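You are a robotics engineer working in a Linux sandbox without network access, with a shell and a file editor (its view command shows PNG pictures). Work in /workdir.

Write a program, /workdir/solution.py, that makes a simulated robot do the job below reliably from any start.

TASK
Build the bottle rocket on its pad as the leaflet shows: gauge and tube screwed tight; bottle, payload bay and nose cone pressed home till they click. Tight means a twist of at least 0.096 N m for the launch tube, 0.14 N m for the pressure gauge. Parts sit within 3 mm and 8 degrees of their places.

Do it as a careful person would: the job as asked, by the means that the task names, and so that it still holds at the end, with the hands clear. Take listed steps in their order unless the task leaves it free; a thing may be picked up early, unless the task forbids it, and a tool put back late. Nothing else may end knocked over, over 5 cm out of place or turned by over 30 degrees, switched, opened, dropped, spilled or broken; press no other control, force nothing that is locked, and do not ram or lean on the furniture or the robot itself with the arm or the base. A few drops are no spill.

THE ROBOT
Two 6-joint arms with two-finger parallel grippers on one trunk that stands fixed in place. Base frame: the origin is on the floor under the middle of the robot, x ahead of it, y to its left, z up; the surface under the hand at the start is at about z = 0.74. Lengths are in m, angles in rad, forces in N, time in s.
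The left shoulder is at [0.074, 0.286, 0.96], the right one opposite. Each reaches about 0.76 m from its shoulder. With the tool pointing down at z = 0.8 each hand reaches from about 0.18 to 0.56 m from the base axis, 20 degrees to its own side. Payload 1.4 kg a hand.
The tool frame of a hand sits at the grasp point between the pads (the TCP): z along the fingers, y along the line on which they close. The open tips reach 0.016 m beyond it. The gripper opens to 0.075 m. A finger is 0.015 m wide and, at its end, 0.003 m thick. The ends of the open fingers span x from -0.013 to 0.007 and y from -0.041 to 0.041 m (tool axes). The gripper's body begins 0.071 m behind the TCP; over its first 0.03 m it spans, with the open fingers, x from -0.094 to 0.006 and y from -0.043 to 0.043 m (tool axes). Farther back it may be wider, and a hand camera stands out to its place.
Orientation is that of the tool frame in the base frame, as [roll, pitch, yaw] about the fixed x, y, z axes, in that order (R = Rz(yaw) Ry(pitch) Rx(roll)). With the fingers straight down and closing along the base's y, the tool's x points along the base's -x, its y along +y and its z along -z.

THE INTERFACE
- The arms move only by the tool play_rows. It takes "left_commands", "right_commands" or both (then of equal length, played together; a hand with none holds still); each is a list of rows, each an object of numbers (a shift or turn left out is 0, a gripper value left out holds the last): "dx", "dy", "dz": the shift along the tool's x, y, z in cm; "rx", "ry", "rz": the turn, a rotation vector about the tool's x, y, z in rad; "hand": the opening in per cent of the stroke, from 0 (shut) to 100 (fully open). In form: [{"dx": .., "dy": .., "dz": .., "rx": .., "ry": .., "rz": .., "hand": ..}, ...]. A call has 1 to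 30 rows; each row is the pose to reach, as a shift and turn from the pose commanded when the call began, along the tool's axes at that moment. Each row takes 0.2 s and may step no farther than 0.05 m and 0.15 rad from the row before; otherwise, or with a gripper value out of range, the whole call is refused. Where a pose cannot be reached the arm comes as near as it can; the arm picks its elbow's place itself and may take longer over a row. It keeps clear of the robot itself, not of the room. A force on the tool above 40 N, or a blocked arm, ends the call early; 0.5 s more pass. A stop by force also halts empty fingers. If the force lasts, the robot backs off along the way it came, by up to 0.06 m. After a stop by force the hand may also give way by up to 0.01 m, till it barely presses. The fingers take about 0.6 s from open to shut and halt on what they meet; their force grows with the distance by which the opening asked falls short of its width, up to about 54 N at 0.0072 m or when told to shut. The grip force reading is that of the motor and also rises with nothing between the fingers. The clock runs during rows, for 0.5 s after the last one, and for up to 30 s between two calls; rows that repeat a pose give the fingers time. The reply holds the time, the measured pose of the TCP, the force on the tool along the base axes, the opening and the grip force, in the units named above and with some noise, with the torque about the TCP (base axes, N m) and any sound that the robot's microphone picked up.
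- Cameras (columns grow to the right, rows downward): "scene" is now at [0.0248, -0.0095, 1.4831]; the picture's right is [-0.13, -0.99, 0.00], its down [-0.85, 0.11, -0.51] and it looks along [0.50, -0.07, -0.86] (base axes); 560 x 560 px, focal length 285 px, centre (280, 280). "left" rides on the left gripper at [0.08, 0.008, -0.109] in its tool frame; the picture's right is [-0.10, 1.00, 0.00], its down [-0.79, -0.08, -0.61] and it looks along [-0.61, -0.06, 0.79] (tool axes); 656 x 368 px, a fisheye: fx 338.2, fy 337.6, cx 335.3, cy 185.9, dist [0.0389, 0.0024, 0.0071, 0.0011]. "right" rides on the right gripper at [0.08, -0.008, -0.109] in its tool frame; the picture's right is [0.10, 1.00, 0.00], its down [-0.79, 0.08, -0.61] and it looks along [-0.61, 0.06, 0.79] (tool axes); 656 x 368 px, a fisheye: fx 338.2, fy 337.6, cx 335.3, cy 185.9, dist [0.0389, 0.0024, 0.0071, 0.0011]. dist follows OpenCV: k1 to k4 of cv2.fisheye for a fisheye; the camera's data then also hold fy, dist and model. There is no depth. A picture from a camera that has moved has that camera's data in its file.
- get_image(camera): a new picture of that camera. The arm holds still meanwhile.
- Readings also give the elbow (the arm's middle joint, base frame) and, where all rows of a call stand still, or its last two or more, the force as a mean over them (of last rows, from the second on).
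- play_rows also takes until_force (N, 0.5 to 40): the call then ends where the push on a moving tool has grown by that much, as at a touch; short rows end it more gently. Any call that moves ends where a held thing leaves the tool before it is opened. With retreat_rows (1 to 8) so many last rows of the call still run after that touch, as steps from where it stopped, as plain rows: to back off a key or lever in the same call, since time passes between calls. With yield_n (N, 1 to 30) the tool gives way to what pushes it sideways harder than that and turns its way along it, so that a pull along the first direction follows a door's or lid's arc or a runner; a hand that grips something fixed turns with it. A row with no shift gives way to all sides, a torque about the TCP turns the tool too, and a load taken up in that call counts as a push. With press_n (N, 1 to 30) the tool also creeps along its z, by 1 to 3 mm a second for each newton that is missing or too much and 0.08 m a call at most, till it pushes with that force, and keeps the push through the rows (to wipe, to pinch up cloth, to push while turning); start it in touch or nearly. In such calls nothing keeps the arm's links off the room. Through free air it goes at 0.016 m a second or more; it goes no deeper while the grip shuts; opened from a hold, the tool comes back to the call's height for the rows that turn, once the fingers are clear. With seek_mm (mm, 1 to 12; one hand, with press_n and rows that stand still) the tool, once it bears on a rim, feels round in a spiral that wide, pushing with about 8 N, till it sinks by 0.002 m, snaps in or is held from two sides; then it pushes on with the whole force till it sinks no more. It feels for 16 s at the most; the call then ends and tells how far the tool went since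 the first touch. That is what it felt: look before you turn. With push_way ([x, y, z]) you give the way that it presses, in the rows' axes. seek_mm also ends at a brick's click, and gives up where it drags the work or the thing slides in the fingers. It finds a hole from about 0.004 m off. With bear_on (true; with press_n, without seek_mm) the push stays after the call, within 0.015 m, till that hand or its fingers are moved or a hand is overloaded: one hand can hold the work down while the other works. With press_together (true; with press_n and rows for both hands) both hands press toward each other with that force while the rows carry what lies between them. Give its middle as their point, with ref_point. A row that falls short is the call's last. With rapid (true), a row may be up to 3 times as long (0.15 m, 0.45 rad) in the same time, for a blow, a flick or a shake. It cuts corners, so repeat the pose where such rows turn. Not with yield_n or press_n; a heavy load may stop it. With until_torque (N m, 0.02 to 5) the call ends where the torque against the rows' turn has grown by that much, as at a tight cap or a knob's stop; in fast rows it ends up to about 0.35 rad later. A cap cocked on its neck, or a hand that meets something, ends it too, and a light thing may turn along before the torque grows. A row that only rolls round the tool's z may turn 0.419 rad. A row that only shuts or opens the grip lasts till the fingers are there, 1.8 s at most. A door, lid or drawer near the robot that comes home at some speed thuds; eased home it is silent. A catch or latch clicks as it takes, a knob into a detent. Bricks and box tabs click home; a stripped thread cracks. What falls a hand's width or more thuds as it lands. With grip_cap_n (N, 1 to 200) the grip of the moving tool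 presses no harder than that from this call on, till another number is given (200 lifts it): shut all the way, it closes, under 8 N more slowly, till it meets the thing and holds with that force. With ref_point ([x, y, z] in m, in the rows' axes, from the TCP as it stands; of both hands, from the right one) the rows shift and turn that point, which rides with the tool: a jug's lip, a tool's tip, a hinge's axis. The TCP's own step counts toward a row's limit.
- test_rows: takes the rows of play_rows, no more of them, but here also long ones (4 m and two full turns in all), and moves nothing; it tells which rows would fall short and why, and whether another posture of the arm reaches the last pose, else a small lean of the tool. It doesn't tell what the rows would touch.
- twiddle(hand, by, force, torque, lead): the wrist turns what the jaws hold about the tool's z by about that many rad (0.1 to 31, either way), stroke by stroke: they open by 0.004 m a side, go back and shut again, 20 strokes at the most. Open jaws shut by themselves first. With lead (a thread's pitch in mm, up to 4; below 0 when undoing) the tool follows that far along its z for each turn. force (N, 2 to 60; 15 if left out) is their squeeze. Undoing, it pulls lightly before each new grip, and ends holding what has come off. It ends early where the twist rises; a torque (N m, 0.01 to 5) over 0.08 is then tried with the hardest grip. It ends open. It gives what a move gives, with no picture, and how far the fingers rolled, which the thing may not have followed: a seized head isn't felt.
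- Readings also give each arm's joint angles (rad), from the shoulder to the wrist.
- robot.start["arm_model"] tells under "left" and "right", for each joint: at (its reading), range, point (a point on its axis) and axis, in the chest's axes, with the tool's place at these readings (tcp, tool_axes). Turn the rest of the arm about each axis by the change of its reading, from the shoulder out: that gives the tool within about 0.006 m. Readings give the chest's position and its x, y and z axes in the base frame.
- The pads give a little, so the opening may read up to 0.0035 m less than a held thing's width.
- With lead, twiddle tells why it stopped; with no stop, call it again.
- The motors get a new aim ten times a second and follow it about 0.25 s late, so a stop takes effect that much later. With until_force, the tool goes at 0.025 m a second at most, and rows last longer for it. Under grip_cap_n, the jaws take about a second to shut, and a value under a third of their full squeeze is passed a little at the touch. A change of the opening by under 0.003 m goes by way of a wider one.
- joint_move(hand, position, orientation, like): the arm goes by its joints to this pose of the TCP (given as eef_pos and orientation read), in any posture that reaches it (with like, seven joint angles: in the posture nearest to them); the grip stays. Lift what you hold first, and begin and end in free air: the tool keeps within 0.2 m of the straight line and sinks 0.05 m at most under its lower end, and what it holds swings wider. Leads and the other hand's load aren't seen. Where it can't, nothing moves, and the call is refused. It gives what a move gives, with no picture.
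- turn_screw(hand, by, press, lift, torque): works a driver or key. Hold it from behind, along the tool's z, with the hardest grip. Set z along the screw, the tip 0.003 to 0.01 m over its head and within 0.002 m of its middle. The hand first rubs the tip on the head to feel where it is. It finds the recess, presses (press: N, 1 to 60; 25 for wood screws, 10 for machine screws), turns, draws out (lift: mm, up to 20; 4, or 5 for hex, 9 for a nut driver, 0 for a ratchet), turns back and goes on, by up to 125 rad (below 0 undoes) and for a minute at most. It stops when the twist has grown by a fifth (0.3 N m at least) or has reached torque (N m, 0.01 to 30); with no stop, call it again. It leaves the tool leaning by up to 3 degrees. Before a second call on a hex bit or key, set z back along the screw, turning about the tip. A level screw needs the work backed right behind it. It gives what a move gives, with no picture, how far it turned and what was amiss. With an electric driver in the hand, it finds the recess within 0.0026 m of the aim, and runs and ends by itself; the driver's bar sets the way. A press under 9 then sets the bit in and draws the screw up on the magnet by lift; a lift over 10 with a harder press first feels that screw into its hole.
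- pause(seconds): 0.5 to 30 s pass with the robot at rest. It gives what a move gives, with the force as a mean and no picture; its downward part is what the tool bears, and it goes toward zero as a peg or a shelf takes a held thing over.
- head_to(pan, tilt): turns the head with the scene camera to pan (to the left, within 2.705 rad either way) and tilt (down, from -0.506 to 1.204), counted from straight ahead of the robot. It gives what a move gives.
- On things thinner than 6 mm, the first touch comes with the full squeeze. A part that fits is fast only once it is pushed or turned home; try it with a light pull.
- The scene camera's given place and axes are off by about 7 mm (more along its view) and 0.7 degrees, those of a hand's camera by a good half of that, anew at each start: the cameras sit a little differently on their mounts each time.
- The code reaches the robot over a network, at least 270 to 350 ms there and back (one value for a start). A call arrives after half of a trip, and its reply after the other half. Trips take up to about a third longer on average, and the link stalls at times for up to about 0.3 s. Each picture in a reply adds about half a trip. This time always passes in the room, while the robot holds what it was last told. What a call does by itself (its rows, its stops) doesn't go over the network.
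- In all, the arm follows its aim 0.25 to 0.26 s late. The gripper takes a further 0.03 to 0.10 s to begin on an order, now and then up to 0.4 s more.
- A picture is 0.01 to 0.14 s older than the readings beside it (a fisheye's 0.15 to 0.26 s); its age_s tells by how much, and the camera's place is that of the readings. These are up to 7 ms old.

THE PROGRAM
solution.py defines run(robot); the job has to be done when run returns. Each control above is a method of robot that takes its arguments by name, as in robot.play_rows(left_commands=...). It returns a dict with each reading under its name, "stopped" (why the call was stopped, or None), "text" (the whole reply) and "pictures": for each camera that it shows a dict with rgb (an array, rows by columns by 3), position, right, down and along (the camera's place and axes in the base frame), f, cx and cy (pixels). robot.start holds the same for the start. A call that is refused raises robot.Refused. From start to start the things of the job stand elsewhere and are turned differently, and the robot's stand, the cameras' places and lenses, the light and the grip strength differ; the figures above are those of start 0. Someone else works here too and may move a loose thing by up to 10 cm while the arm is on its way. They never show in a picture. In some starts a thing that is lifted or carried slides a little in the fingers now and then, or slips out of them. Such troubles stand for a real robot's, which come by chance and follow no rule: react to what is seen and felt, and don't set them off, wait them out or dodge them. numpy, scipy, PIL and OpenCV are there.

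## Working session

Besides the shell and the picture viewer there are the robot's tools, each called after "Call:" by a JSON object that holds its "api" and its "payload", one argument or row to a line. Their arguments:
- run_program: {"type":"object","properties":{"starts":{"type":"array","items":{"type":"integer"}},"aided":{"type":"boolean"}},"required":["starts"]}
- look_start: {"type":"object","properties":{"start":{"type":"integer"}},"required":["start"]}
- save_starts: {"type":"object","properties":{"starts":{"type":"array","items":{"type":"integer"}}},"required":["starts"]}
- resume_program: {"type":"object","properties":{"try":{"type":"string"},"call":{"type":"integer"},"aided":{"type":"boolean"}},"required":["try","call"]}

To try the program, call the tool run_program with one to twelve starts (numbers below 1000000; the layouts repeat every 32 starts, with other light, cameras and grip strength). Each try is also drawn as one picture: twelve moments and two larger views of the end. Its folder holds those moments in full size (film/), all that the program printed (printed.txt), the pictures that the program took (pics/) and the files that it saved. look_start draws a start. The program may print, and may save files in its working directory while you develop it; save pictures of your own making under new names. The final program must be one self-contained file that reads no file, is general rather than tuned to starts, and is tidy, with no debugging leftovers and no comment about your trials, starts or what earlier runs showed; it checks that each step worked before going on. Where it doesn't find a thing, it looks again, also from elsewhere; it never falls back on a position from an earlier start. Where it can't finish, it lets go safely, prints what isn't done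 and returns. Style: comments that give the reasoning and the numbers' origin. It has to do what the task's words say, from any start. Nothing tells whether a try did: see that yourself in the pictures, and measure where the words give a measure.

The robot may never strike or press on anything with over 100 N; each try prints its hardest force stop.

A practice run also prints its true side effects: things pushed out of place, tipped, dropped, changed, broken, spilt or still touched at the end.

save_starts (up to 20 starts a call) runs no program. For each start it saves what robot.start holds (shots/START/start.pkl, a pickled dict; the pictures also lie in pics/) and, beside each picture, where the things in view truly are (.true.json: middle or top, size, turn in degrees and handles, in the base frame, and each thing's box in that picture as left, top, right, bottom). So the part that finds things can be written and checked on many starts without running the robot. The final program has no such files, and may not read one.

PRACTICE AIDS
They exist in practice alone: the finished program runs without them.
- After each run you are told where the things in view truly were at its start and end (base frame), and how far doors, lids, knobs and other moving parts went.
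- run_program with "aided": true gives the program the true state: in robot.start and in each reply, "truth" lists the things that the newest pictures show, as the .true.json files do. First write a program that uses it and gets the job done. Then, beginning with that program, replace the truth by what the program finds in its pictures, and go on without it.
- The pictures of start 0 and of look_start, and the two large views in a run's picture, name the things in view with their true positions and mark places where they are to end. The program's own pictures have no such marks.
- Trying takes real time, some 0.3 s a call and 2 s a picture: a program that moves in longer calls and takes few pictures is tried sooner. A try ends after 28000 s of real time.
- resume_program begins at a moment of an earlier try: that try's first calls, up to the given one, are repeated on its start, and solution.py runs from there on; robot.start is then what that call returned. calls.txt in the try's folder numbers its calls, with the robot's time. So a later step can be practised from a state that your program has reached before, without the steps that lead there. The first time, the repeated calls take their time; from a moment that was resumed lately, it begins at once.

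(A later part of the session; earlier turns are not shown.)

View /workdir/v/m0.png

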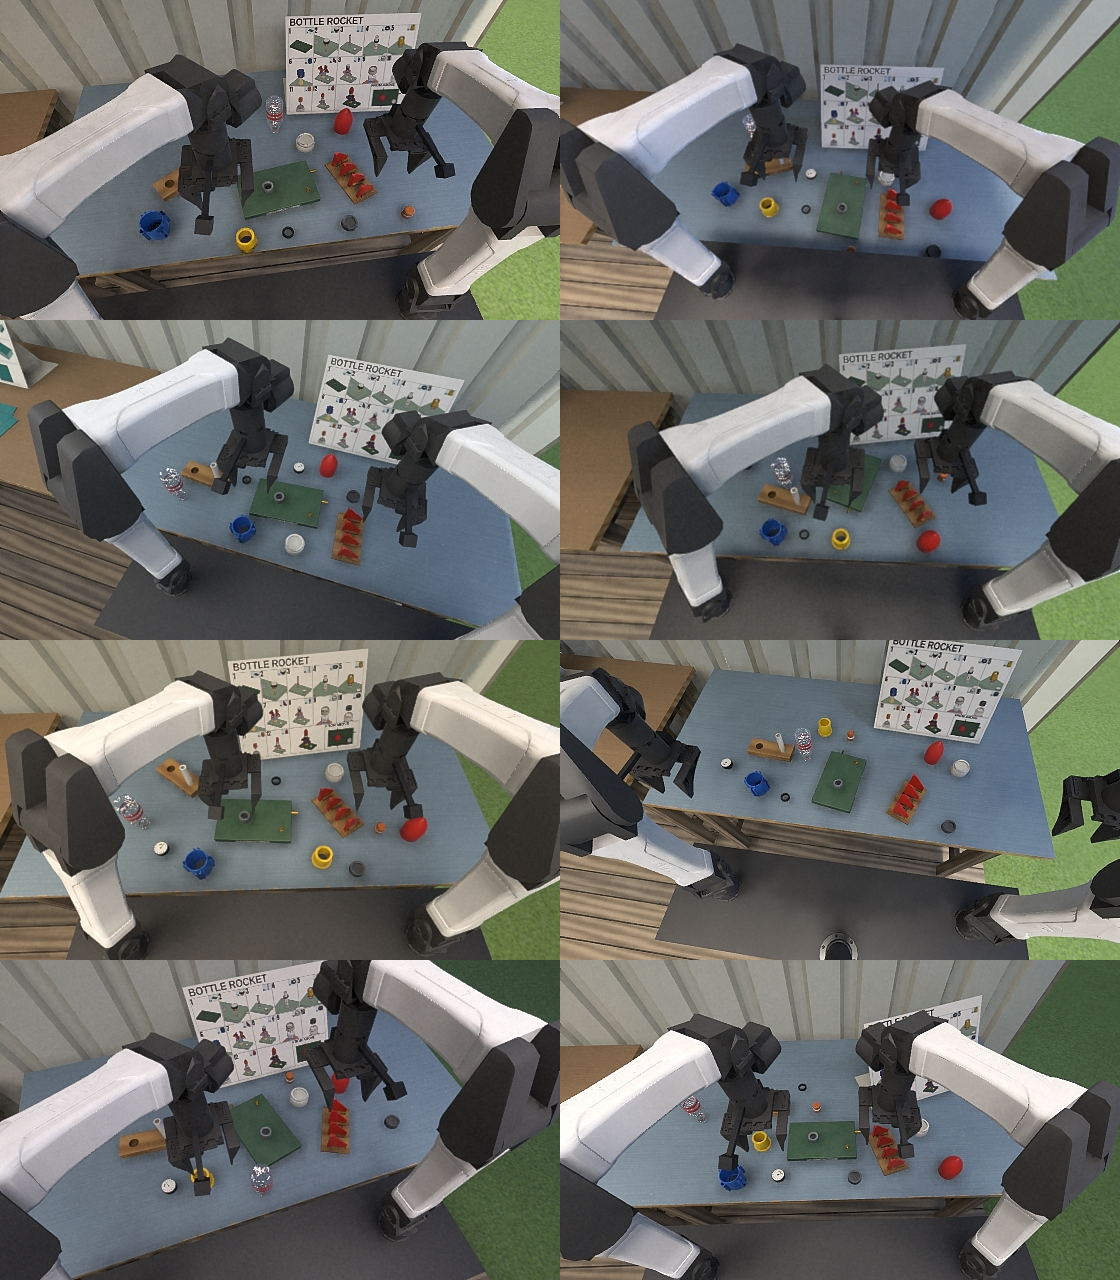

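View /workdir/v/leaf.png

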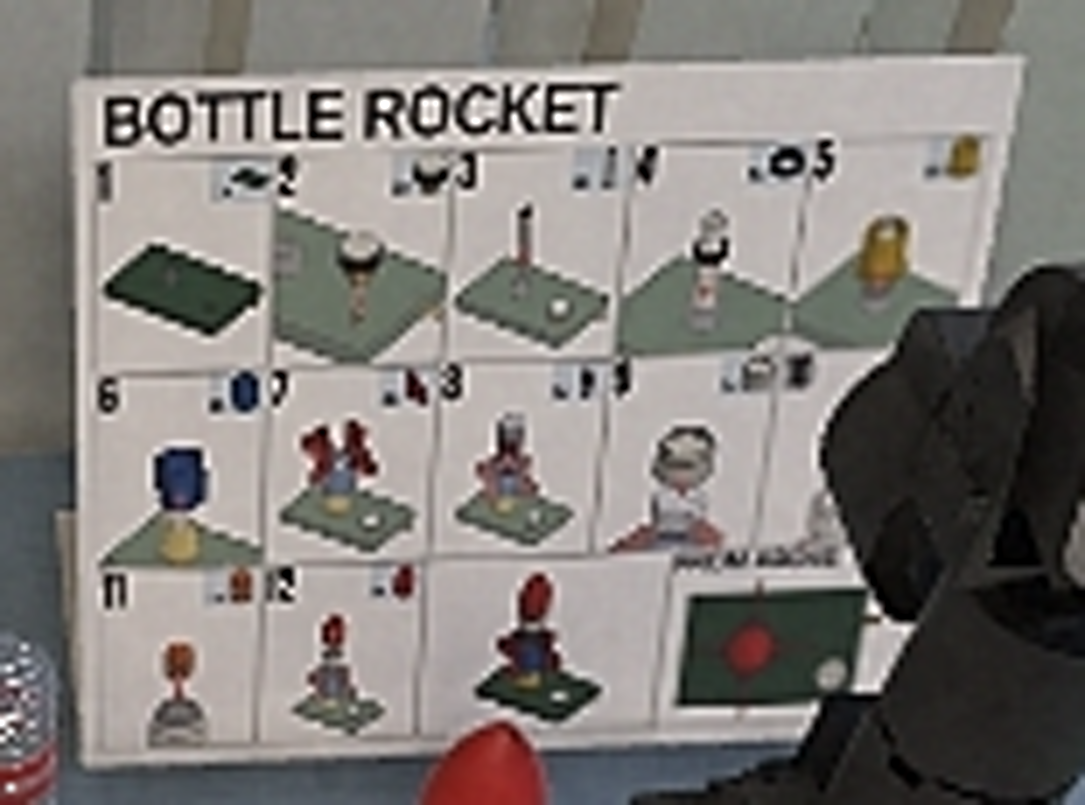

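```bash
cd /workdir; cat > tab.py <<'E'
import json,pickle,numpy as np
def things(i):
    out={}
    for c in ['scene','right','left']:
        d=json.load(open(f'shots/{i}/pics/000_{c}.true.json'))
        fins=[]
        for t in d['things']:
            if t['name']=='rocket fin': fins.append(t)
            else: out[t['name']]=t
        if len(fins)>len(out.get('fins',[])): out['fins']=fins
    return out
if __name__=='__main__':
  names=['launch pad','pressure gauge','launch tube','neck seal','release collar','fin can','fin holder','rocket bottle','payload bay','ballast weight','rolled parachute','nose cone']
  print(names)
  alln=set()
  for i in range(32):
    T=things(i); alln|=set(T)
    s=f'{i:2d} '
    for n in names:
        if n in T:
            t=T[n]; s+=f"{t['centre'][0]*100:3.0f},{t['centre'][1]*100:3.0f}"+(f"/{t['yaw']:4.0f}" if n in('launch pad','fin holder','launch tube') else '')+' |'
        else: s+='   --   |'
    print(s, T['launch pad']['foot_top_z'], [f['yaw'] for f in T.get('fins',[])][:1])
  print(alln)
  for i in range(32):
    s=pickle.load(open(f'shots/{i}/start.pkl','rb'))
    print(i,s['left_eef_pos'],s['left_orientation'],s['right_eef_pos'],s['right_orientation'],s['chest position'],s['head pan, tilt'],s['pictures']['scene']['f'],s['pictures']['left']['f'],s['pictures']['right']['f'])
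E
python3 tab.py
```

```text
['launch pad', 'pressure gauge', 'launch tube', 'neck seal', 'release collar', 'fin can', 'fin holder', 'rocket bottle', 'payload bay', 'ballast weight', 'rolled parachute', 'nose cone']
 0  43, -8/ -82 | 64, 15 | 53, 17/ -56 | 29, -8 | 28,  4 | 35, 27 | 44,-30/ -68 | 66, -9 | 58,-18 | 29,-25 | 30,-42 | 64,-32 | [0.74, 0.782] [-68.0]
 1  36,  1/  -7 | 45, 14 | 50, 26/ -68 | 32, 14 | 31, 26 | 34, 42 | 32,-16/ -94 | 60, 37 | 46,-14 | 20,-28 | 18, -2 | 34,-32 | [0.74, 0.782] [-94.0]
 2  40, 11/ -86 | 55, 12 | 42, 37/ -95 | 45, 28 | 58, 32 | 26, 22 | 34,-10/ -88 | 32, 47 | 27,  6 | 49, -9 | 51,-23 | 58,  2 | [0.74, 0.782] [-88.0]
 3  48, -2/ 159 | 53, 37 | 38, 16/-105 | 28, 13 | 26,  2 | 27, 22 | 40,-22/ -60 | 45, 21 | 55,-18 | 57,-27 | 50,-33 | 26,-25 | [0.74, 0.782] [-60.0]
 4  41,  5/ -93 | 32, 33 | 55, 27/-130 | 56, -1 | 28,-13 | 27, 21 | 43,-19/ -58 | 41, 40 | 58,-20 | 25,-22 | 37,-31 | 36,-40 | [0.74, 0.782] [-58.0]
 5  49,  7/  -9 | 49, 50 | 58, 30/ -94 | 39, 26 | 72, 17 | 42, 36 |   --   | 57, 21 | 60,-36 | 36,-31 | 69,  6 | 64,-26 | [0.74, 0.782] [-114.0]
 6  45,-11/  15 | 35, 18 | 50, 16/ -94 | 62, 12 | 34,  9 | 49,  6 | 38,-33/-115 | 26, -6 | 52,-26 | 35,-50 | 60,-26 | 53,-40 | [0.74, 0.782] [-115.0]
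 7  45,  4/ -90 | 32, 18 | 60, 20/ -89 | 69, 13 | 45, 25 | 32, 31 | 41,-16/ -73 | 56, 48 | 49,-29 | 32, -5 | 58,  7 | 33,-35 | [0.74, 0.782] [-73.0]
 8  37, -6/-178 | 29, 10 | 50, 14/ -89 | 40, 12 | 52, 33 | 27, 24 | 40,-21/-101 | 64, 12 | 60,-26 | 33,-37 | 26,-24 | 43,-40 | [0.74, 0.782] [-101.0]
 9  56,  1/  11 | 42, 15 | 66, 23/-112 | 38,  7 | 52, 21 | 41, 26 | 44,-24/-101 | 51, 35 | 48,-39 | 57,-40 | 57,-27 | 58,-19 | [0.74, 0.782] [-101.0]
10  32,  4/ 177 | 41, 29 | 50, 31/ -95 | 33, 21 | 54, 14 | 29, 32 | 36,-16/ -69 | 42, 18 | 54,  2 | 32,-38 | 32,-29 | 54,-12 | [0.74, 0.782] [-69.0]
11  47,  0/ -34 | 56, 32 | 65, 18/ -90 | 40, 22 | 57, 41 | 41, 41 | 55,-22/-114 | 51, 20 | 70, -0 | 71,-10 | 39,-30 | 70,-40 | [0.74, 0.782] [-114.0]
12  35,  9/ -90 | 53, 33 | 43, 27/ -96 | 23,  6 | 28, 28 | 45, 48 | 32,-10/ -90 | 48, 13 | 35,-33 | 47,-15 | 28,-20 | 48,  0 | [0.74, 0.782] [-90.0]
13  43,-10/ -84 | 28,-21 | 58,  3/ -82 | 34, 11 | 59, -8 | 42, 20 | 44,-30/ -86 | 44,  9 | 62,-40 | 62,-49 | 57,-27 | 40,-47 | [0.74, 0.782] [-86.0]
14  52, -9/ -84 | 38,  6 | 74,  8/-100 | 68,-14 | 37,-14 | 39, 22 | 52,-33/ -96 | 55, 16 | 68,-34 | 40,-51 | 36,-29 | 54,-47 | [0.74, 0.782] [-96.0]
15  48,-11/ -92 | 55, 11 | 71,  8/-109 | 64,-13 | 45, 10 | 45, 21 | 42,-31/ -87 | 72, 31 | 65,-33 | 35,-16 | 65,-25 | 50,-41 | [0.74, 0.782] [-87.0]
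16  39,  4/  38 | 25, 31 | 59, 17/ -85 | 41, 38 | 28, 23 | 31, 47 |   --   | 48, 27 | 63,  7 | 36,-38 | 24,-13 | 25,-20 | [0.74, 0.782] [-100.0]
17  46, -4/ 174 | 50, 17 | 65, 25/-109 | 72, -1 | 38, 21 | 45, 36 | 52,-24/ -80 | 73,  9 | 67, -9 | 58,-44 | 58,-35 | 41,-42 | [0.74, 0.782] [-80.0]
18  44,  5/  12 | 34, 43 | 51, 29/ -82 | 43, 19 | 33, 26 | 23, 14 | 37,-14/ -74 | 55, 38 | 22,  2 | 25,-25 | 50, -7 | 38,-26 | [0.74, 0.782] [-74.0]
19  37,  3/ -91 | 26,  8 | 58, 20/ -66 | 27, 41 | 27, 22 | 36, 34 | 33,-19/ -76 | 48, 41 | 55, -5 | 28,-29 | 26, -0 | 42,-31 | [0.74, 0.782] [-76.0]
20  50, -6/ -93 | 35, -2 | 53, 21/ -87 | 66, 30 | 37,  8 | 41, 26 | 47,-26/ -88 | 68,  3 | 65, -5 | 50,-35 | 41,-45 | 64,-42 | [0.74, 0.782] [-88.0]
21  40,  1/-178 | 45, 22 | 58, 28/ -64 | 29, 36 | 30, 18 | 38, 36 | 31,-16/ -85 | 47, 14 | 47,-40 | 28,-30 | 46,-24 | 49,-14 | [0.74, 0.782] [-85.0]
22  49,  5/ -89 | 22, 30 | 39, 34/-102 | 20, 23 | 24, 40 | 32,  3 |   --   | 31, 16 | 29,-38 | 21, 11 | 27,-27 | 41,-28 | [0.74, 0.782] [-85.0]
23  49,  9/ 157 | 77, 33 | 47, 36/ -81 | 43, 28 | 32, 30 | 34, 43 | 40,-10/ -75 | 67, 31 | 59, -7 | 30,  4 | 46,-23 | 32,-27 | [0.74, 0.782] [-75.0]
24  33,  4/ -90 | 48, -4 | 50, 21/-114 | 52,  5 | 19, -0 | 38, 30 | 35,-18/ -89 | 38, 40 | 52,-17 | 20,-18 | 45,-26 | 31,-40 | [0.74, 0.782] [-89.0]
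25  43,  6/-116 | 28,  8 | 51, 25/ -90 | 64, 34 | 26, -3 | 37, 29 | 32,-18/ -74 | 50, 48 | 31,-35 | 57,-36 | 48,-29 | 58,-25 | [0.74, 0.782] [-74.0]
26  46, 11/ 168 | 58, 39 | 69, 29/ -92 | 34, 33 | 45, 35 | 56, 55 |   --   | 66,  9 | 39,-32 | 36,-10 | 55,-21 | 65, -7 | [0.74, 0.782] [-92.0]
27  41, -8/  -1 | 47, 34 | 45,  5/-112 | 59, -2 | 74, 14 | 33, 27 |   --   | 65,  5 | 60,-24 | 42,-38 | 31,-29 | 63,-13 | [0.74, 0.782] [-105.0]
28  40, -5/ -11 | 32, 25 | 58, 22/ -55 | 57, -2 | 23, 13 | 40, 37 | 35,-21/ -89 | 24, 41 | 39, 15 | 22,  1 | 22,-17 | 46,-32 | [0.74, 0.782] [-89.0]
29  44,-10/ -91 | 29,  8 | 56, 14/ -80 | 43, 10 | 30, -2 | 36, 29 |   --   | 69, 13 | 61, -6 | 31,-42 | 32,-21 | 47,-50 | [0.74, 0.782] [-71.0]
30  50, -6/ -90 | 37, 14 | 64, 15/-107 | 36, -6 | 51, 14 | 46, 35 | 42,-28/ -90 | 66, -1 | 64,-22 | 58,-35 | 62, -7 | 51,-48 | [0.74, 0.782] [-90.0]
31  54,  6/ 121 | 37, 30 | 59, 26/ -88 | 71, 27 | 31, 40 | 34,  7 | 43,-18/ -90 | 45, 27 | 57,-18 | 34,-30 | 30,-16 | 46,-30 | [0.74, 0.782] [-90.0]
{'rocket bottle', 'ballast weight', 'fin can', 'fins', 'fin holder', 'bottle holder', 'nose cone', 'release collar', 'pressure gauge', 'launch tube', 'rolled parachute', 'neck seal', 'launch pad', 'payload bay'}
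0 [0.2679, 0.0584, 1.0097] [3.138, 0.003, -3.141] [0.3256, -0.3191, 0.9623] [3.135, 0.004, -3.136] [0.0001, 0.0, 0.9599] [-0.133, 1.038] 285.4 338.2 338.2
1 [0.2921, 0.1618, 1.0133] [-3.136, -0.002, 3.142] [0.313, -0.1072, 0.9629] [-3.136, -0.018, -3.136] [0.0001, -0.0003, 0.9601] [0.058, 1.061] 222.8 338.2 338.2
2 [0.282, 0.1779, 1.0192] [-3.137, -0.005, -3.141] [0.3072, -0.1277, 0.962] [3.136, -0.003, -3.138] [-0.0, 0.0002, 0.9599] [0.316, 1.07] 246.3 338.2 338.2
3 [0.2721, 0.0322, 0.9952] [-3.14, 0.007, 3.14] [0.3286, -0.2181, 0.9631] [3.138, -0.004, 3.141] [-0.0, -0.0001, 0.9601] [0.04, 1.091] 238.6 338.2 338.2
4 [0.3236, 0.0805, 0.9629] [-3.133, 0.0, 3.14] [0.3263, -0.2224, 0.9624] [3.136, 0.0, 3.141] [-0.0, 0.0001, 0.96] [-0.024, 1.087] 265.8 338.2 338.2
5 [0.2604, 0.4645, 0.9617] [3.133, -0.002, -3.14] [0.2622, -0.4606, 1.0091] [-3.124, 0.0, 3.136] [0.0001, -0.0001, 0.9601] [0.148, 1.164] 233.5 338.2 338.2
6 [0.2722, 0.0323, 0.9642] [-3.14, 0.007, 3.138] [0.2957, -0.2616, 1.0234] [3.136, 0.002, 3.14] [0.0002, -0.0, 0.96] [-0.318, 1.058] 275.9 338.2 338.2
7 [0.2917, 0.1617, 1.0123] [3.14, -0.005, -3.141] [0.3091, -0.1175, 0.996] [-3.134, -0.021, -3.136] [0.0001, -0.0001, 0.96] [-0.026, 1.054] 253.3 338.2 338.2
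8 [0.294, 0.4071, 0.9616] [3.129, -0.007, -3.14] [0.3168, -0.236, 0.9636] [3.137, 0.002, 3.142] [0.0001, -0.0, 0.96] [-0.119, 0.937] 259.9 338.2 338.2
9 [0.322, 0.0941, 0.9628] [3.138, 0.003, 3.142] [0.2258, -0.5023, 0.9624] [-3.126, -0.002, 3.137] [0.0, 0.0002, 0.96] [-0.012, 0.85] 269.7 338.2 338.2
10 [0.3133, 0.1147, 0.9899] [-3.138, -0.002, 3.138] [0.3089, -0.1255, 0.9858] [3.138, -0.004, -3.14] [-0.0, 0.0, 0.96] [0.002, 1.1] 260.5 338.2 338.2
11 [0.3037, 0.1365, 1.0191] [-3.136, -0.002, 3.138] [0.2583, -0.472, 0.962] [-3.135, -0.002, 3.138] [0.0002, 0.0002, 0.9598] [0.091, 1.005] 213.8 338.2 338.2
12 [0.3083, 0.1271, 0.9624] [3.14, -0.004, 3.14] [0.304, -0.1315, 0.9618] [-3.136, -0.017, -3.138] [0.0001, -0.0, 0.9599] [0.113, 1.096] 240.8 338.2 338.2
13 [0.3018, 0.3938, 0.9603] [3.126, -0.004, -3.138] [0.2032, -0.5193, 0.9617] [-3.129, 0.002, 3.14] [0.0001, 0.0001, 0.9602] [-0.23, 1.037] 244.6 338.2 338.2
14 [0.3013, 0.3983, 0.9647] [3.128, 0.003, -3.135] [0.2506, -0.5941, 0.9631] [-3.126, -0.007, 3.14] [0.0001, 0.0001, 0.96] [-0.26, 0.904] 229.9 338.2 338.2
15 [0.2976, 0.4045, 0.9833] [3.124, -0.002, -3.136] [0.3029, -0.2533, 0.9625] [3.138, 0.002, -3.141] [-0.0001, -0.0001, 0.96] [-0.169, 1.133] 214.9 338.2 338.2
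16 [0.2868, 0.1717, 0.9969] [3.138, 0.002, 3.14] [0.2805, -0.4359, 0.9614] [-3.124, 0.002, 3.136] [-0.0, 0.0001, 0.9598] [0.185, 1.035] 234.7 338.2 338.2
17 [0.2795, 0.4389, 0.9612] [3.129, -0.005, -3.138] [0.3265, -0.2207, 0.9876] [3.136, -0.005, 3.14] [-0.0001, -0.0, 0.9601] [-0.101, 1.004] 250.0 338.2 338.2
18 [0.3129, 0.1147, 0.9638] [-3.136, 0.0, 3.138] [0.2646, -0.4573, 1.0135] [-3.123, 0.0, 3.138] [0.0001, 0.0, 0.96] [0.133, 1.124] 286.9 338.2 338.2
19 [0.2498, 0.1115, 1.0205] [3.136, 0.002, 3.138] [0.3243, -0.0825, 0.9617] [3.141, 0.002, -3.14] [0.0001, 0.0001, 0.9599] [0.096, 1.065] 290.5 338.2 338.2
20 [0.2666, 0.0635, 1.0036] [3.141, 0.003, 3.141] [0.3043, -0.2506, 0.9987] [3.136, -0.002, -3.141] [0.0, 0.0001, 0.9598] [-0.155, 0.99] 261.1 338.2 338.2
21 [0.2849, 0.4272, 0.9622] [3.122, -0.002, -3.14] [0.3191, -0.2316, 0.9951] [3.138, -0.003, -3.141] [0.0001, 0.0003, 0.96] [0.016, 1.166] 242.5 338.2 338.2
22 [0.298, 0.4004, 0.9626] [3.127, -0.003, -3.14] [0.2879, -0.2688, 0.9637] [3.136, -0.002, -3.142] [0.0, -0.0, 0.96] [0.082, 0.981] 215.5 338.2 338.2
23 [0.2494, 0.4792, 0.9622] [3.122, 0.002, -3.138] [0.3178, -0.1001, 0.9629] [3.137, -0.002, -3.14] [0.0001, -0.0001, 0.96] [0.209, 1.107] 208.9 338.2 338.2
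24 [0.3062, 0.1276, 0.962] [3.138, -0.012, 3.136] [0.3, -0.1479, 0.9619] [3.138, -0.001, 3.14] [-0.0001, 0.0, 0.96] [0.012, 1.084] 260.9 338.2 338.2
25 [0.2851, 0.4285, 0.9633] [3.129, 0.004, -3.14] [0.3497, -0.1839, 0.9627] [3.137, -0.002, 3.141] [-0.0, 0.0, 0.96] [0.009, 1.162] 211.7 338.2 338.2
26 [0.2562, 0.4746, 1.0055] [3.124, 0.004, -3.14] [0.269, -0.4542, 0.9607] [-3.128, -0.003, 3.14] [-0.0002, 0.0001, 0.96] [0.086, 0.935] 209.7 338.2 338.2
27 [0.2673, 0.0602, 0.9642] [-3.141, 0.006, 3.14] [0.213, -0.5121, 0.9623] [-3.124, -0.005, 3.138] [0.0, 0.0001, 0.96] [-0.056, 1.054] 259.9 338.2 338.2
28 [0.3054, 0.1374, 0.9586] [-3.138, -0.007, 3.14] [0.3193, -0.1007, 0.9629] [-3.14, 0.005, -3.138] [0.0001, 0.0, 0.96] [0.173, 1.091] 251.6 338.2 338.2
29 [0.3199, 0.094, 0.9625] [-3.135, 0.0, 3.14] [0.2303, -0.4952, 1.0082] [-3.119, 0.002, 3.14] [0.0002, 0.0, 0.9599] [-0.209, 1.187] 212.9 338.2 338.2
30 [0.3178, 0.1079, 0.962] [3.14, 0.004, -3.14] [0.2445, -0.4825, 1.0003] [-3.128, 0.0, 3.14] [0.0001, 0.0001, 0.9602] [0.005, 1.009] 227.0 338.2 338.2
31 [0.2812, 0.4369, 0.9599] [3.129, -0.003, -3.138] [0.3331, -0.2122, 0.9631] [3.137, 0.0, 3.141] [-0.0, -0.0001, 0.96] [0.12, 1.045] 208.9 338.2 338.2
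```

```bash
cd /workdir; cat > lib0.py <<'E'
import numpy as np, pickle, json, os, time
from scipy.spatial.transform import Rotation as Rot
np.set_printoptions(precision=4, suppress=True, linewidth=200)
def rpy(o): return Rot.from_euler('xyz', o).as_matrix()
DOWN = np.diag([-1.,1.,-1.])
def Rz(a): return Rot.from_rotvec([0,0,a]).as_matrix()
def Ry(a): return Rot.from_rotvec([0,a,0]).as_matrix()
def Rx(a): return Rot.from_rotvec([a,0,0]).as_matrix()
class Arm:
    def __init__(s, robot, name):
        s.robot=robot; s.name=name; s.r=robot.start
        s.p=np.array(s.r[name+'_eef_pos']); s.R=rpy(s.r[name+'_orientation'])
    def read(s):
        return np.array(s.r[s.name+'_eef_pos']), rpy(s.r[s.name+'_orientation'])
    def go(s,p,R=None,hand=None,step=0.04,hold=0,**kw):
        p=np.array(p,float); R=s.R if R is None else R
        while True:
            d=s.R.T@(p-s.p); w=Rot.from_matrix(s.R.T@R).as_rotvec()
            n=max(1,int(np.ceil(max(np.linalg.norm(d)/step,np.linalg.norm(w)/0.14))))
            m=min(n,30-hold)
            rows=[]
            for i in list(range(1,m+1))+[m]*hold:
                f=i/n
                row=dict(zip(['dx','dy','dz','rx','ry','rz'],[*map(float,d*f*100),*map(float,w*f)]))
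                if hand is not None: row['hand']=float(hand)
                rows.append(row)
            s.r=s.robot.play_rows(**{s.name+'_commands':rows},**kw)
            s.p=s.p+s.R@d*m/n; s.R=s.R@Rot.from_rotvec(w*m/n).as_matrix()
            rp,rR=s.read()
            print(s.name,'go',s.p,'err',(rp-s.p)*1000,np.degrees(Rot.from_matrix(rR@s.R.T).as_rotvec()),'F',s.r[s.name+'_wrist_force'],'gap',s.r[s.name+'_finger_gap'],s.r['stopped'])
            if m==n or s.r['stopped']: return s.r
E
cat > e1.py <<'E'
def run(robot):
    print(robot.start.keys())
    print([x for x in dir(robot) if not x.startswith('_')])
    R=Arm(robot,'right'); L=Arm(robot,'left')
    r=L.go([0.28,0.42,1.0]); print(r['text']); print(r.keys(), r['pictures'].keys())
    for k,(p,a) in enumerate([([0.50,-0.33,1.02],0.9),([0.58,-0.25,1.0],1.1),([0.58,-0.40,1.0],1.1),([0.60,-0.25,0.95],1.0),([0.60,-0.40,0.95],1.0)]):
        R.go(p,Ry(-a)@DOWN,hold=2)
        r=robot.get_image(camera='right')
        if k==0: print(r['text']); print(r.keys()); print(r.get('truth'))
    r=robot.get_image(camera='scene')
E
cat lib0.py e1.py > solution.py
python3 -c "
import numpy as np,json
c=json.load(open('shots/0/pics/000_scene.json'))
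for u,v in [(287,214),(408,208),(285,117)]:
    d=np.array(c['along'])+np.array(c['right'])*(u-280)/c['f']+np.array(c['down'])*(v-280)/c['f']
    p=np.array(c['position']); print(p+d*(0.74-p[2])/d[2], p+d*(0.85-p[0])/d[0])
"
```

```text
[ 0.72159952 -0.12748608  0.74      ] [ 0.85       -0.14922759  0.60306765]
[ 0.69296461 -0.55750722  0.74      ] [ 0.85       -0.68630262  0.56535292]
[ 1.31077372 -0.20458379  0.74      ] [ 0.85       -0.13468385  1.00625812]
```

Call:
{"api": "run_program", "payload": {
  "starts": [0],
  "aided": true
}}

```text
start 0: the program ran to its end; ended at 17 s after 12 calls; force stops 0; side effects: none; picture: runs/004_start0/film.png
truly, at the start (base frame, m): launch pad middle [0.429, -0.077, 0.761], turned -82.0 degrees; neck seal middle [0.291, -0.08, 0.744], turned -3.0 degrees; release collar middle [0.281, 0.035, 0.763], turned -34.0 degrees; fin can middle [0.348, 0.272, 0.771], turned 133.0 degrees; rocket fin middle [0.381, -0.322, 0.778], turned -68.0 degrees; rocket fin middle [0.42, -0.307, 0.778], turned -68.0 degrees; rocket fin middle [0.459, -0.291, 0.778], turned -68.0 degrees; rocket fin middle [0.498, -0.276, 0.778], turned -68.0 degrees; ballast weight middle [0.294, -0.253, 0.749], turned -143.0 degrees; rolled parachute middle [0.301, -0.423, 0.757], turned 114.0 degrees; launch tube middle [0.534, 0.166, 0.793], turned -56.0 degrees; rocket bottle middle [0.66, -0.091, 0.809], turned -107.0 degrees; payload bay middle [0.585, -0.182, 0.756], turned 7.0 degrees; nose cone middle [0.641, -0.321, 0.786], turned 91.0 degrees; pressure gauge middle [0.64, 0.147, 0.754], turned 8.0 degrees; fin holder middle [0.439, -0.297, 0.747], turned -68.0 degrees
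truly, at the end (base frame, m): launch pad middle [0.429, -0.077, 0.761], turned -82.0 degrees; neck seal middle [0.291, -0.08, 0.744], turned -3.0 degrees; release collar middle [0.281, 0.035, 0.763], turned -34.0 degrees; fin can middle [0.348, 0.272, 0.771], turned 133.0 degrees; rocket fin middle [0.381, -0.322, 0.778], turned -68.0 degrees; rocket fin middle [0.42, -0.307, 0.778], turned -68.0 degrees; rocket fin middle [0.459, -0.291, 0.778], turned -68.0 degrees; rocket fin middle [0.498, -0.276, 0.778], turned -68.0 degrees; ballast weight middle [0.294, -0.253, 0.749], turned -143.0 degrees; rolled parachute middle [0.301, -0.423, 0.757], turned 114.0 degrees; launch tube middle [0.534, 0.166, 0.793], turned -56.0 degrees; rocket bottle middle [0.66, -0.091, 0.809], turned -107.0 degrees; payload bay middle [0.585, -0.182, 0.756], turned 7.0 degrees; nose cone middle [0.641, -0.321, 0.786], turned 91.0 degrees; pressure gauge middle [0.64, 0.147, 0.754], turned 8.0 degrees; leaflet middle [0.805, -0.358, 0.873], turned -94.0 degrees
], 'yaw': -3.0, 'tilt': 0, 'foot_top_z': [0.74, 0.748]}, {'name': 'release collar', 'centre': [0.281, 0.035, 0.763], 'size': [0.058, 0.058, 0.046], 'yaw': -34.0, 'tilt': 0, 'foot_top_z': [0.74, 0.786]}, {'name': 'fin can', 'centre': [0.348, 0.272, 0.771], 'size': [0.076, 0.076, 0.063], 'yaw': 133.0, 'tilt': 0, 'foot_top_z': [0.74, 0.803]}, {'name': 'rocket fin', 'centre': [0.381, -0.322, 0.778], 'size': [0.055, 0.01, 0.064], 'yaw': -68.0, 'tilt': 0, 'foot_top_z': [0.746, 0.81]}, {'name': 'rocket fin', 'centre': [0.42, -0.307, 0.778], 'size': [0.055, 0.01, 0.064], 'yaw': -68.0, 'tilt': 0, 'foot_top_z': [0.746, 0.81]}, {'name': 'rocket fin', 'centre': [0.459, -0.291, 0.778], 'size': [0.055, 0.01, 0.064], 'yaw': -68.0, 'tilt': 0, 'foot_top_z':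 [0.746, 0.81]}, {'name': 'rocket fin', 'centre': [0.498, -0.276, 0.778], 'size': [0.055, 0.01, 0.064], 'yaw': -68.0, 'tilt': 0, 'foot_top_z': [0.746, 0.81]}, {'name': 'ballast weight', 'centre': [0.294, -0.253, 0.749], 'size': [0.043, 0.043, 0.018], 'yaw': -143.0, 'tilt': 0, 'foot_top_z': [0.74, 0.758]}, {'name': 'rolled parachute', 'centre': [0.301, -0.423, 0.757], 'size': [0.028, 0.028, 0.034], 'yaw': 114.0, 'tilt': 0, 'foot_top_z': [0.74, 0.774]}, {'name': 'launch tube', 'centre': [0.534, 0.166, 0.793], 'size': [0.02, 0.02, 0.095], 'yaw': -56.0, 'tilt': 0, 'foot_top_z': [0.746, 0.841]}, {'name': 'rocket bottle', 'centre': [0.66, -0.091, 0.809], 'size': [0.053, 0.053, 0.139], 'yaw': -107.0, 'tilt': 0, 'foot_top_z': [0.74, 0.879]}, {'name': 'payload bay', 'centre': [0.585, -0.182, 0.756], 'size': [0.06, 0.06, 0.033], 'yaw': 7.0, 'tilt': 0, 'foot_top_z': [0.74, 0.773]}, {'name': 'nose cone', 'centre': [0.641, -0.321, 0.786], 'size': [0.06, 0.06, 0.093], 'yaw': 91.0, 'tilt': 0, 'foot_top_z': [0.74, 0.833]}, {'name': 'pressure gauge', 'centre': [0.64, 0.147, 0.754], 'size': [0.04, 0.04, 0.028], 'yaw': 8.0, 'tilt': 0, 'foot_top_z': [0.74, 0.768]}, {'name': 'fin holder', 'centre': [0.439, -0.297, 0.747], 'size': [0.084, 0.16, 0.015], 'yaw': -68.0, 'tilt': 0, 'foot_top_z': [0.74, 0.755]}]
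right go [ 0.58 -0.25  1.  ] err [-2.   2.  -2.2] [0.041  0.3438 0.287 ] F [-5.3, -1.7, -0.8] gap 0.075 None
right go [ 0.58 -0.4   1.  ] err [-2.1 -2.3 -0.3] [-0.0415 -0.0572 -0.2872] F [-0.8, 0.3, -0.5] gap 0.075 None
right go [ 0.6  -0.25  0.95] err [-2.   4.2  0.8] [-0.1409 -0.1726  0.3853] F [-1.8, -0.9, -0.6] gap 0.075 None
right go [ 0.6  -0.4   0.95] err [-3.7  2.5  2.3] [-0.3261 -0.344  -0.4204] F [-1.5, -0.4, -0.2] gap 0.075 None
```

```bash
cd /workdir; ls -R runs/004_start0; cut -c1-600 runs/004_start0/printed.txt; cat runs/004_start0/calls.txt | cut -c1-200
```

```text
runs/004_start0:
calls.txt
film
film.png
pics
printed.txt
solution.py

runs/004_start0/film:
00_0s.png
01_0s.png
02_5s.png
03_5s.png
04_11s.png
05_11s.png
06_16s.png
07_16s.png
08_16s.png
09_16s.png
10_17s.png
11_17s.png

runs/004_start0/pics:
000_left.json
000_left.png
000_right.json
000_right.png
000_scene.json
000_scene.png
004_right.json
004_right.png
006_right.json
006_right.png
008_right.json
008_right.png
011_right.json
011_right.png
013_right.json
013_right.png
015_scene.json
015_scene.png
dict_keys(['stopped', 'text', 'clock', 'left_eef_pos', 'left_orientation', 'left_wrist_force', 'left_moment', 'left_finger_gap', 'left_gripper_force', 'left_joint angles', 'left_elbow', 'right_eef_pos', 'right_orientation', 'right_wrist_force', 'right_moment', 'right_finger_gap', 'right_gripper_force', 'right_joint angles', 'right_elbow', 'chest position', 'chest axes', 'head pan, tilt', 'truth', 'pictures', 'arm_model'])
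['Refused', 'start']
left go [0.28 0.42 1.  ] err [-2.4  1.1 -1.2] [0.4008 0.2869 0.0575] F [-0.8, -1.9, -0.6] gap 0.075 None
clock: 2.7
left_eef_pos: [0.2776, 0.4211, 0.9988]
left_orientation: [3.131, -0.002, -3.14]
left_wrist_force: [-0.8, -1.9, -0.6]
left_moment: [0.0, 0.02, 0.08]
left_finger_gap: 0.075
left_gripper_force: 0.1
left_joint angles: [-0.428, 0.061, 0.0, 1.689, 1.389, 1.58, -0.426]
left_elbow: [0.093, 0.3151, 1.2239]
right_eef_pos: [0.3257, -0.3189, 0.9623]
right_orientation: [3.134, 0.004, -3.135]
right_wrist_force: [0.4, 0.5, -0.2]
right_moment: [0.04, 0.03, -0.02]
right_finger_gap: 0.075
right_gripper_force: 0.1
right_joint angles: [-0.065, 0.143, 0.0, 1.74, 1.255, 1.564, -0.07]
right_elbow: [0.118, -0.304, 1.221]
left joints allow a turn about the tool's z of: [1.571, -2.618]
chest position: [0.0001, 0.0, 0.9599]
chest axes: [[1.0, 0.0, 0.0], [0.0, 1.0, 0.0], [0.0, 0.0, 1.0]]
head pan, tilt: [-0.133, 1.038]
dict_keys(['stopped', 'text', 'clock', 'left_eef_pos', 'left_orientation', 'left_wrist_force', 'left_moment', 'left_finger_gap', 'left_gripper_force', 'left_joint angles', 'left_elbow', 'right_eef_pos', 'right_orientation', 'right_wrist_force', 'right_moment', 'right_finger_gap', 'right_gripper_force', 'right_joint angles', 'right_elbow', "left joints allow a turn about the tool's z of", 'chest position', 'chest axes', 'head pan, tilt', 'truth', 'pictures']) dict_keys([])
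right go [ 0.5  -0.33  1.02] err [-1.5  1.1 -2.3] [0.0202 0.573  0.2323] F [1.6, 0.2, 1.0] gap 0.075 None
taken
dict_keys(['stopped', 'text', 'taken', 'truth', 'pictures'])
[{'name': 'launch pad', 'centre': [0.429, -0.077, 0.761], 'size': [0.245, 0.14, 0.042], 'yaw': -82.0, 'tilt': 0, 'foot_top_z': [0.74, 0.782]}, {'name': 'neck seal', 'centre': [0.291, -0.08, 0.744], 'size': [0.033, 0.033, 0.008], 'yaw': -3.0, 'tilt': 0, 'foot_top_z': [0.74, 0.748]}, {'name': 'release collar', 'centre': [0.281, 0.035, 0.763], 'size': [0.058, 0.058, 0.046], 'yaw': -34.0, 'tilt': 0, 'foot_top_z': [0.74, 0.786]}, {'name': 'fin can', 'centre': [0.348, 0.272, 0.771], 'size': [0.076, 0.076, 0.063], 'yaw': 133.0, 'tilt': 0, 'foot_top_z': [0.74, 0.803]}, {'name': 'rocket fin', 'centre':
right go [ 0.58 -0.25  1.  ] err [-2.   2.  -2.2] [0.041  0.3438 0.287 ] F [-5.3, -1.7, -0.8] gap 0.075 None
right go [ 0.58 -0.4   1.  ] err [-2.1 -2.3 -0.3] [-0.0415 -0.0572 -0.2872] F [-0.8, 0.3, -0.5] gap 0.075 None
right go [ 0.6  -0.25  0.95] err [-2.   4.2  0.8] [-0.1409 -0.1726  0.3853] F [-1.8, -0.9, -0.6] gap 0.075 None
right go [ 0.6  -0.4   0.95] err [-3.7  2.5  2.3] [-0.3261 -0.344  -0.4204] F [-1.5, -0.4, -0.2] gap 0.075 None
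1 2.7 s play_rows
2 5.4 s play_rows
3 5.8 s get_image
4 7.8 s play_rows
5 8.1 s get_image
6 10.3 s play_rows
7 10.7 s get_image
8 12.9 s play_rows
9 13.3 s get_image
10 15.5 s play_rows
11 15.9 s get_image
12 16.3 s get_image
```

View /workdir/runs/004_start0/film.png

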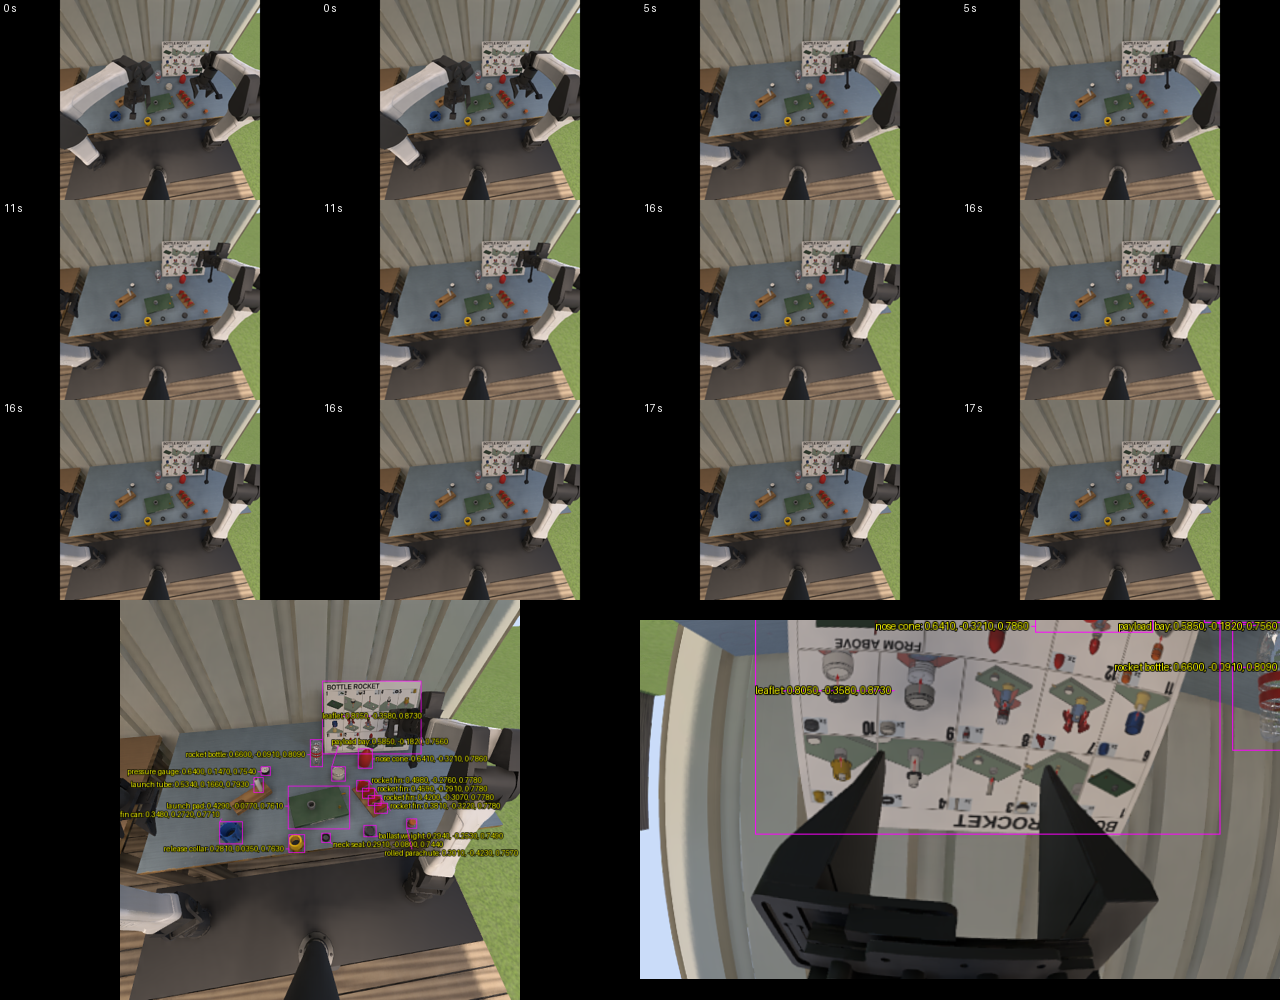

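```bash
cd /workdir; cat > e1.py <<'E'
def run(robot):
    R=Arm(robot,'right'); L=Arm(robot,'left')
    r=L.go([0.28,0.42,1.0])
    for z,a,x in [(0.98,0.9,0.74),(0.90,0.85,0.72)]:
      for y in ([-0.25,-0.36,-0.47] if z>0.95 else [-0.47,-0.36,-0.25]):
        R.go([x,y,z],Ry(-a)@DOWN,hold=2)
        r=robot.get_image(camera='right')
    R.go([0.70,-0.25,0.93],Ry(-0.6)@DOWN,hold=2)
    for y in [-0.25,-0.36,-0.47]:
        R.go([0.70,y,0.87],Ry(-0.5)@DOWN,hold=2)
        r=robot.get_image(camera='right')
E
cat lib0.py e1.py > solution.py
```

```text
(no output)
```

Call:
{"api": "run_program", "payload": {
  "starts": [0]
}}

```text
start 0: the program ran to its end; ended at 25 s after 20 calls; force stops 0; side effects: none; picture: runs/005_start0/film.png
truly, at the start (base frame, m): launch pad middle [0.429, -0.077, 0.761], turned -82.0 degrees; neck seal middle [0.291, -0.08, 0.744], turned -3.0 degrees; release collar middle [0.281, 0.035, 0.763], turned -34.0 degrees; fin can middle [0.348, 0.272, 0.771], turned 133.0 degrees; rocket fin middle [0.381, -0.322, 0.778], turned -68.0 degrees; rocket fin middle [0.42, -0.307, 0.778], turned -68.0 degrees; rocket fin middle [0.459, -0.291, 0.778], turned -68.0 degrees; rocket fin middle [0.498, -0.276, 0.778], turned -68.0 degrees; ballast weight middle [0.294, -0.253, 0.749], turned -143.0 degrees; rolled parachute middle [0.301, -0.423, 0.757], turned 114.0 degrees; launch tube middle [0.534, 0.166, 0.793], turned -56.0 degrees; rocket bottle middle [0.66, -0.091, 0.809], turned -107.0 degrees; payload bay middle [0.585, -0.182, 0.756], turned 7.0 degrees; nose cone middle [0.641, -0.321, 0.786], turned 91.0 degrees; pressure gauge middle [0.64, 0.147, 0.754], turned 8.0 degrees; fin holder middle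 [0.439, -0.297, 0.747], turned -68.0 degrees
truly, at the end (base frame, m): launch pad middle [0.429, -0.077, 0.761], turned -82.0 degrees; neck seal middle [0.291, -0.08, 0.744], turned -3.0 degrees; release collar middle [0.281, 0.035, 0.763], turned -34.0 degrees; fin can middle [0.348, 0.272, 0.771], turned 133.0 degrees; rocket fin middle [0.381, -0.322, 0.778], turned -68.0 degrees; rocket fin middle [0.42, -0.307, 0.778], turned -68.0 degrees; rocket fin middle [0.459, -0.291, 0.778], turned -68.0 degrees; rocket fin middle [0.498, -0.276, 0.778], turned -68.0 degrees; ballast weight middle [0.294, -0.253, 0.749], turned -143.0 degrees; rolled parachute middle [0.301, -0.423, 0.757], turned 114.0 degrees; launch tube middle [0.534, 0.166, 0.793], turned -56.0 degrees; rocket bottle middle [0.66, -0.091, 0.809], turned -107.0 degrees; payload bay middle [0.585, -0.182, 0.756], turned 7.0 degrees; nose cone middle [0.641, -0.321, 0.786], turned 91.0 degrees; pressure gauge middle [0.64, 0.147, 0.754], turned 8.0 degrees; leaflet middle [0.805, -0.358, 0.873], turned -94.0 degrees
left go [0.28 0.42 1.  ] err [-2.8  0.7 -0.9] [0.2862 0.2868 0.0574] F [-2.5, -2.9, -2.3] gap 0.075 None
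right go [ 0.74 -0.25  0.98] err [-54.9 -10.3   5.6] [0.1312 5.5578 0.2461] F [-4.4, -1.3, -0.7] gap 0.075 None
right go [ 0.74 -0.36  0.98] err [-63.   -9.3 -18.3] [ 0.0788  9.1672 -0.1386] F [0.4, -0.3, -0.3] gap 0.075 None
right go [ 0.74 -0.47  0.98] err [-65.6  90.8 -32.2] [ 0.3708 10.6559  0.0366] F [0.2, 0.1, -2.9] gap 0.075 None
right go [ 0.72 -0.47  0.9 ] err [-71.2  93.5  -5.9] [ 0.2885  7.5049 -0.0529] F [2.3, 0.0, -0.5] gap 0.075 None
right go [ 0.72 -0.36  0.9 ] err [-71.7  95.1  -6.7] [0.2614 7.3913 0.3584] F [1.9, -0.3, -1.2] gap 0.075 None
right go [ 0.72 -0.25  0.9 ] err [-70.6  93.3  -0.9] [0.3406 6.5893 0.4419] F [-3.0, -1.3, -0.1] gap 0.075 None
right go [ 0.7  -0.25  0.93] err [-58.2  94.2  -8.9] [ 0.0758 -0.3436  0.2576] F [-4.3, -1.5, -0.8] gap 0.075 None
right go [ 0.7  -0.25  0.87] err [-62.9  91.2   1.6] [-0.2734 -1.3763  0.3353] F [0.6, 0.3, -0.7] gap 0.075 None
right go [ 0.7  -0.36  0.87] err [-55.8  91.1  12.1] [-0.0855 -2.2343 -0.3657] F [6.0, -0.1, 1.0] gap 0.075 None
right go [ 0.7  -0.47  0.87] err [-59.5  88.9  10.4] [-0.1826 -2.1196 -0.3078] F [7.7, -0.5, 0.6] gap 0.075 None
```

```bash
cd /workdir; ls runs/005_start0/pics/*.png; python3 -c "
import cv2,numpy as np,glob
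fs=sorted(glob.glob('runs/005_start0/pics/*right.png'))[1:]
ims=[cv2.imread(f)[::-1,::-1] for f in fs]
m=np.vstack([np.hstack(ims[j*3:j*3+3]) for j in range(3)])
cv2.imwrite('v/a.png',m)
"
```

```text
runs/005_start0/pics/000_left.png
runs/005_start0/pics/000_right.png
runs/005_start0/pics/000_scene.png
runs/005_start0/pics/004_right.png
runs/005_start0/pics/006_right.png
runs/005_start0/pics/008_right.png
runs/005_start0/pics/011_right.png
runs/005_start0/pics/013_right.png
runs/005_start0/pics/015_right.png
runs/005_start0/pics/019_right.png
runs/005_start0/pics/022_right.png
runs/005_start0/pics/024_right.png
```

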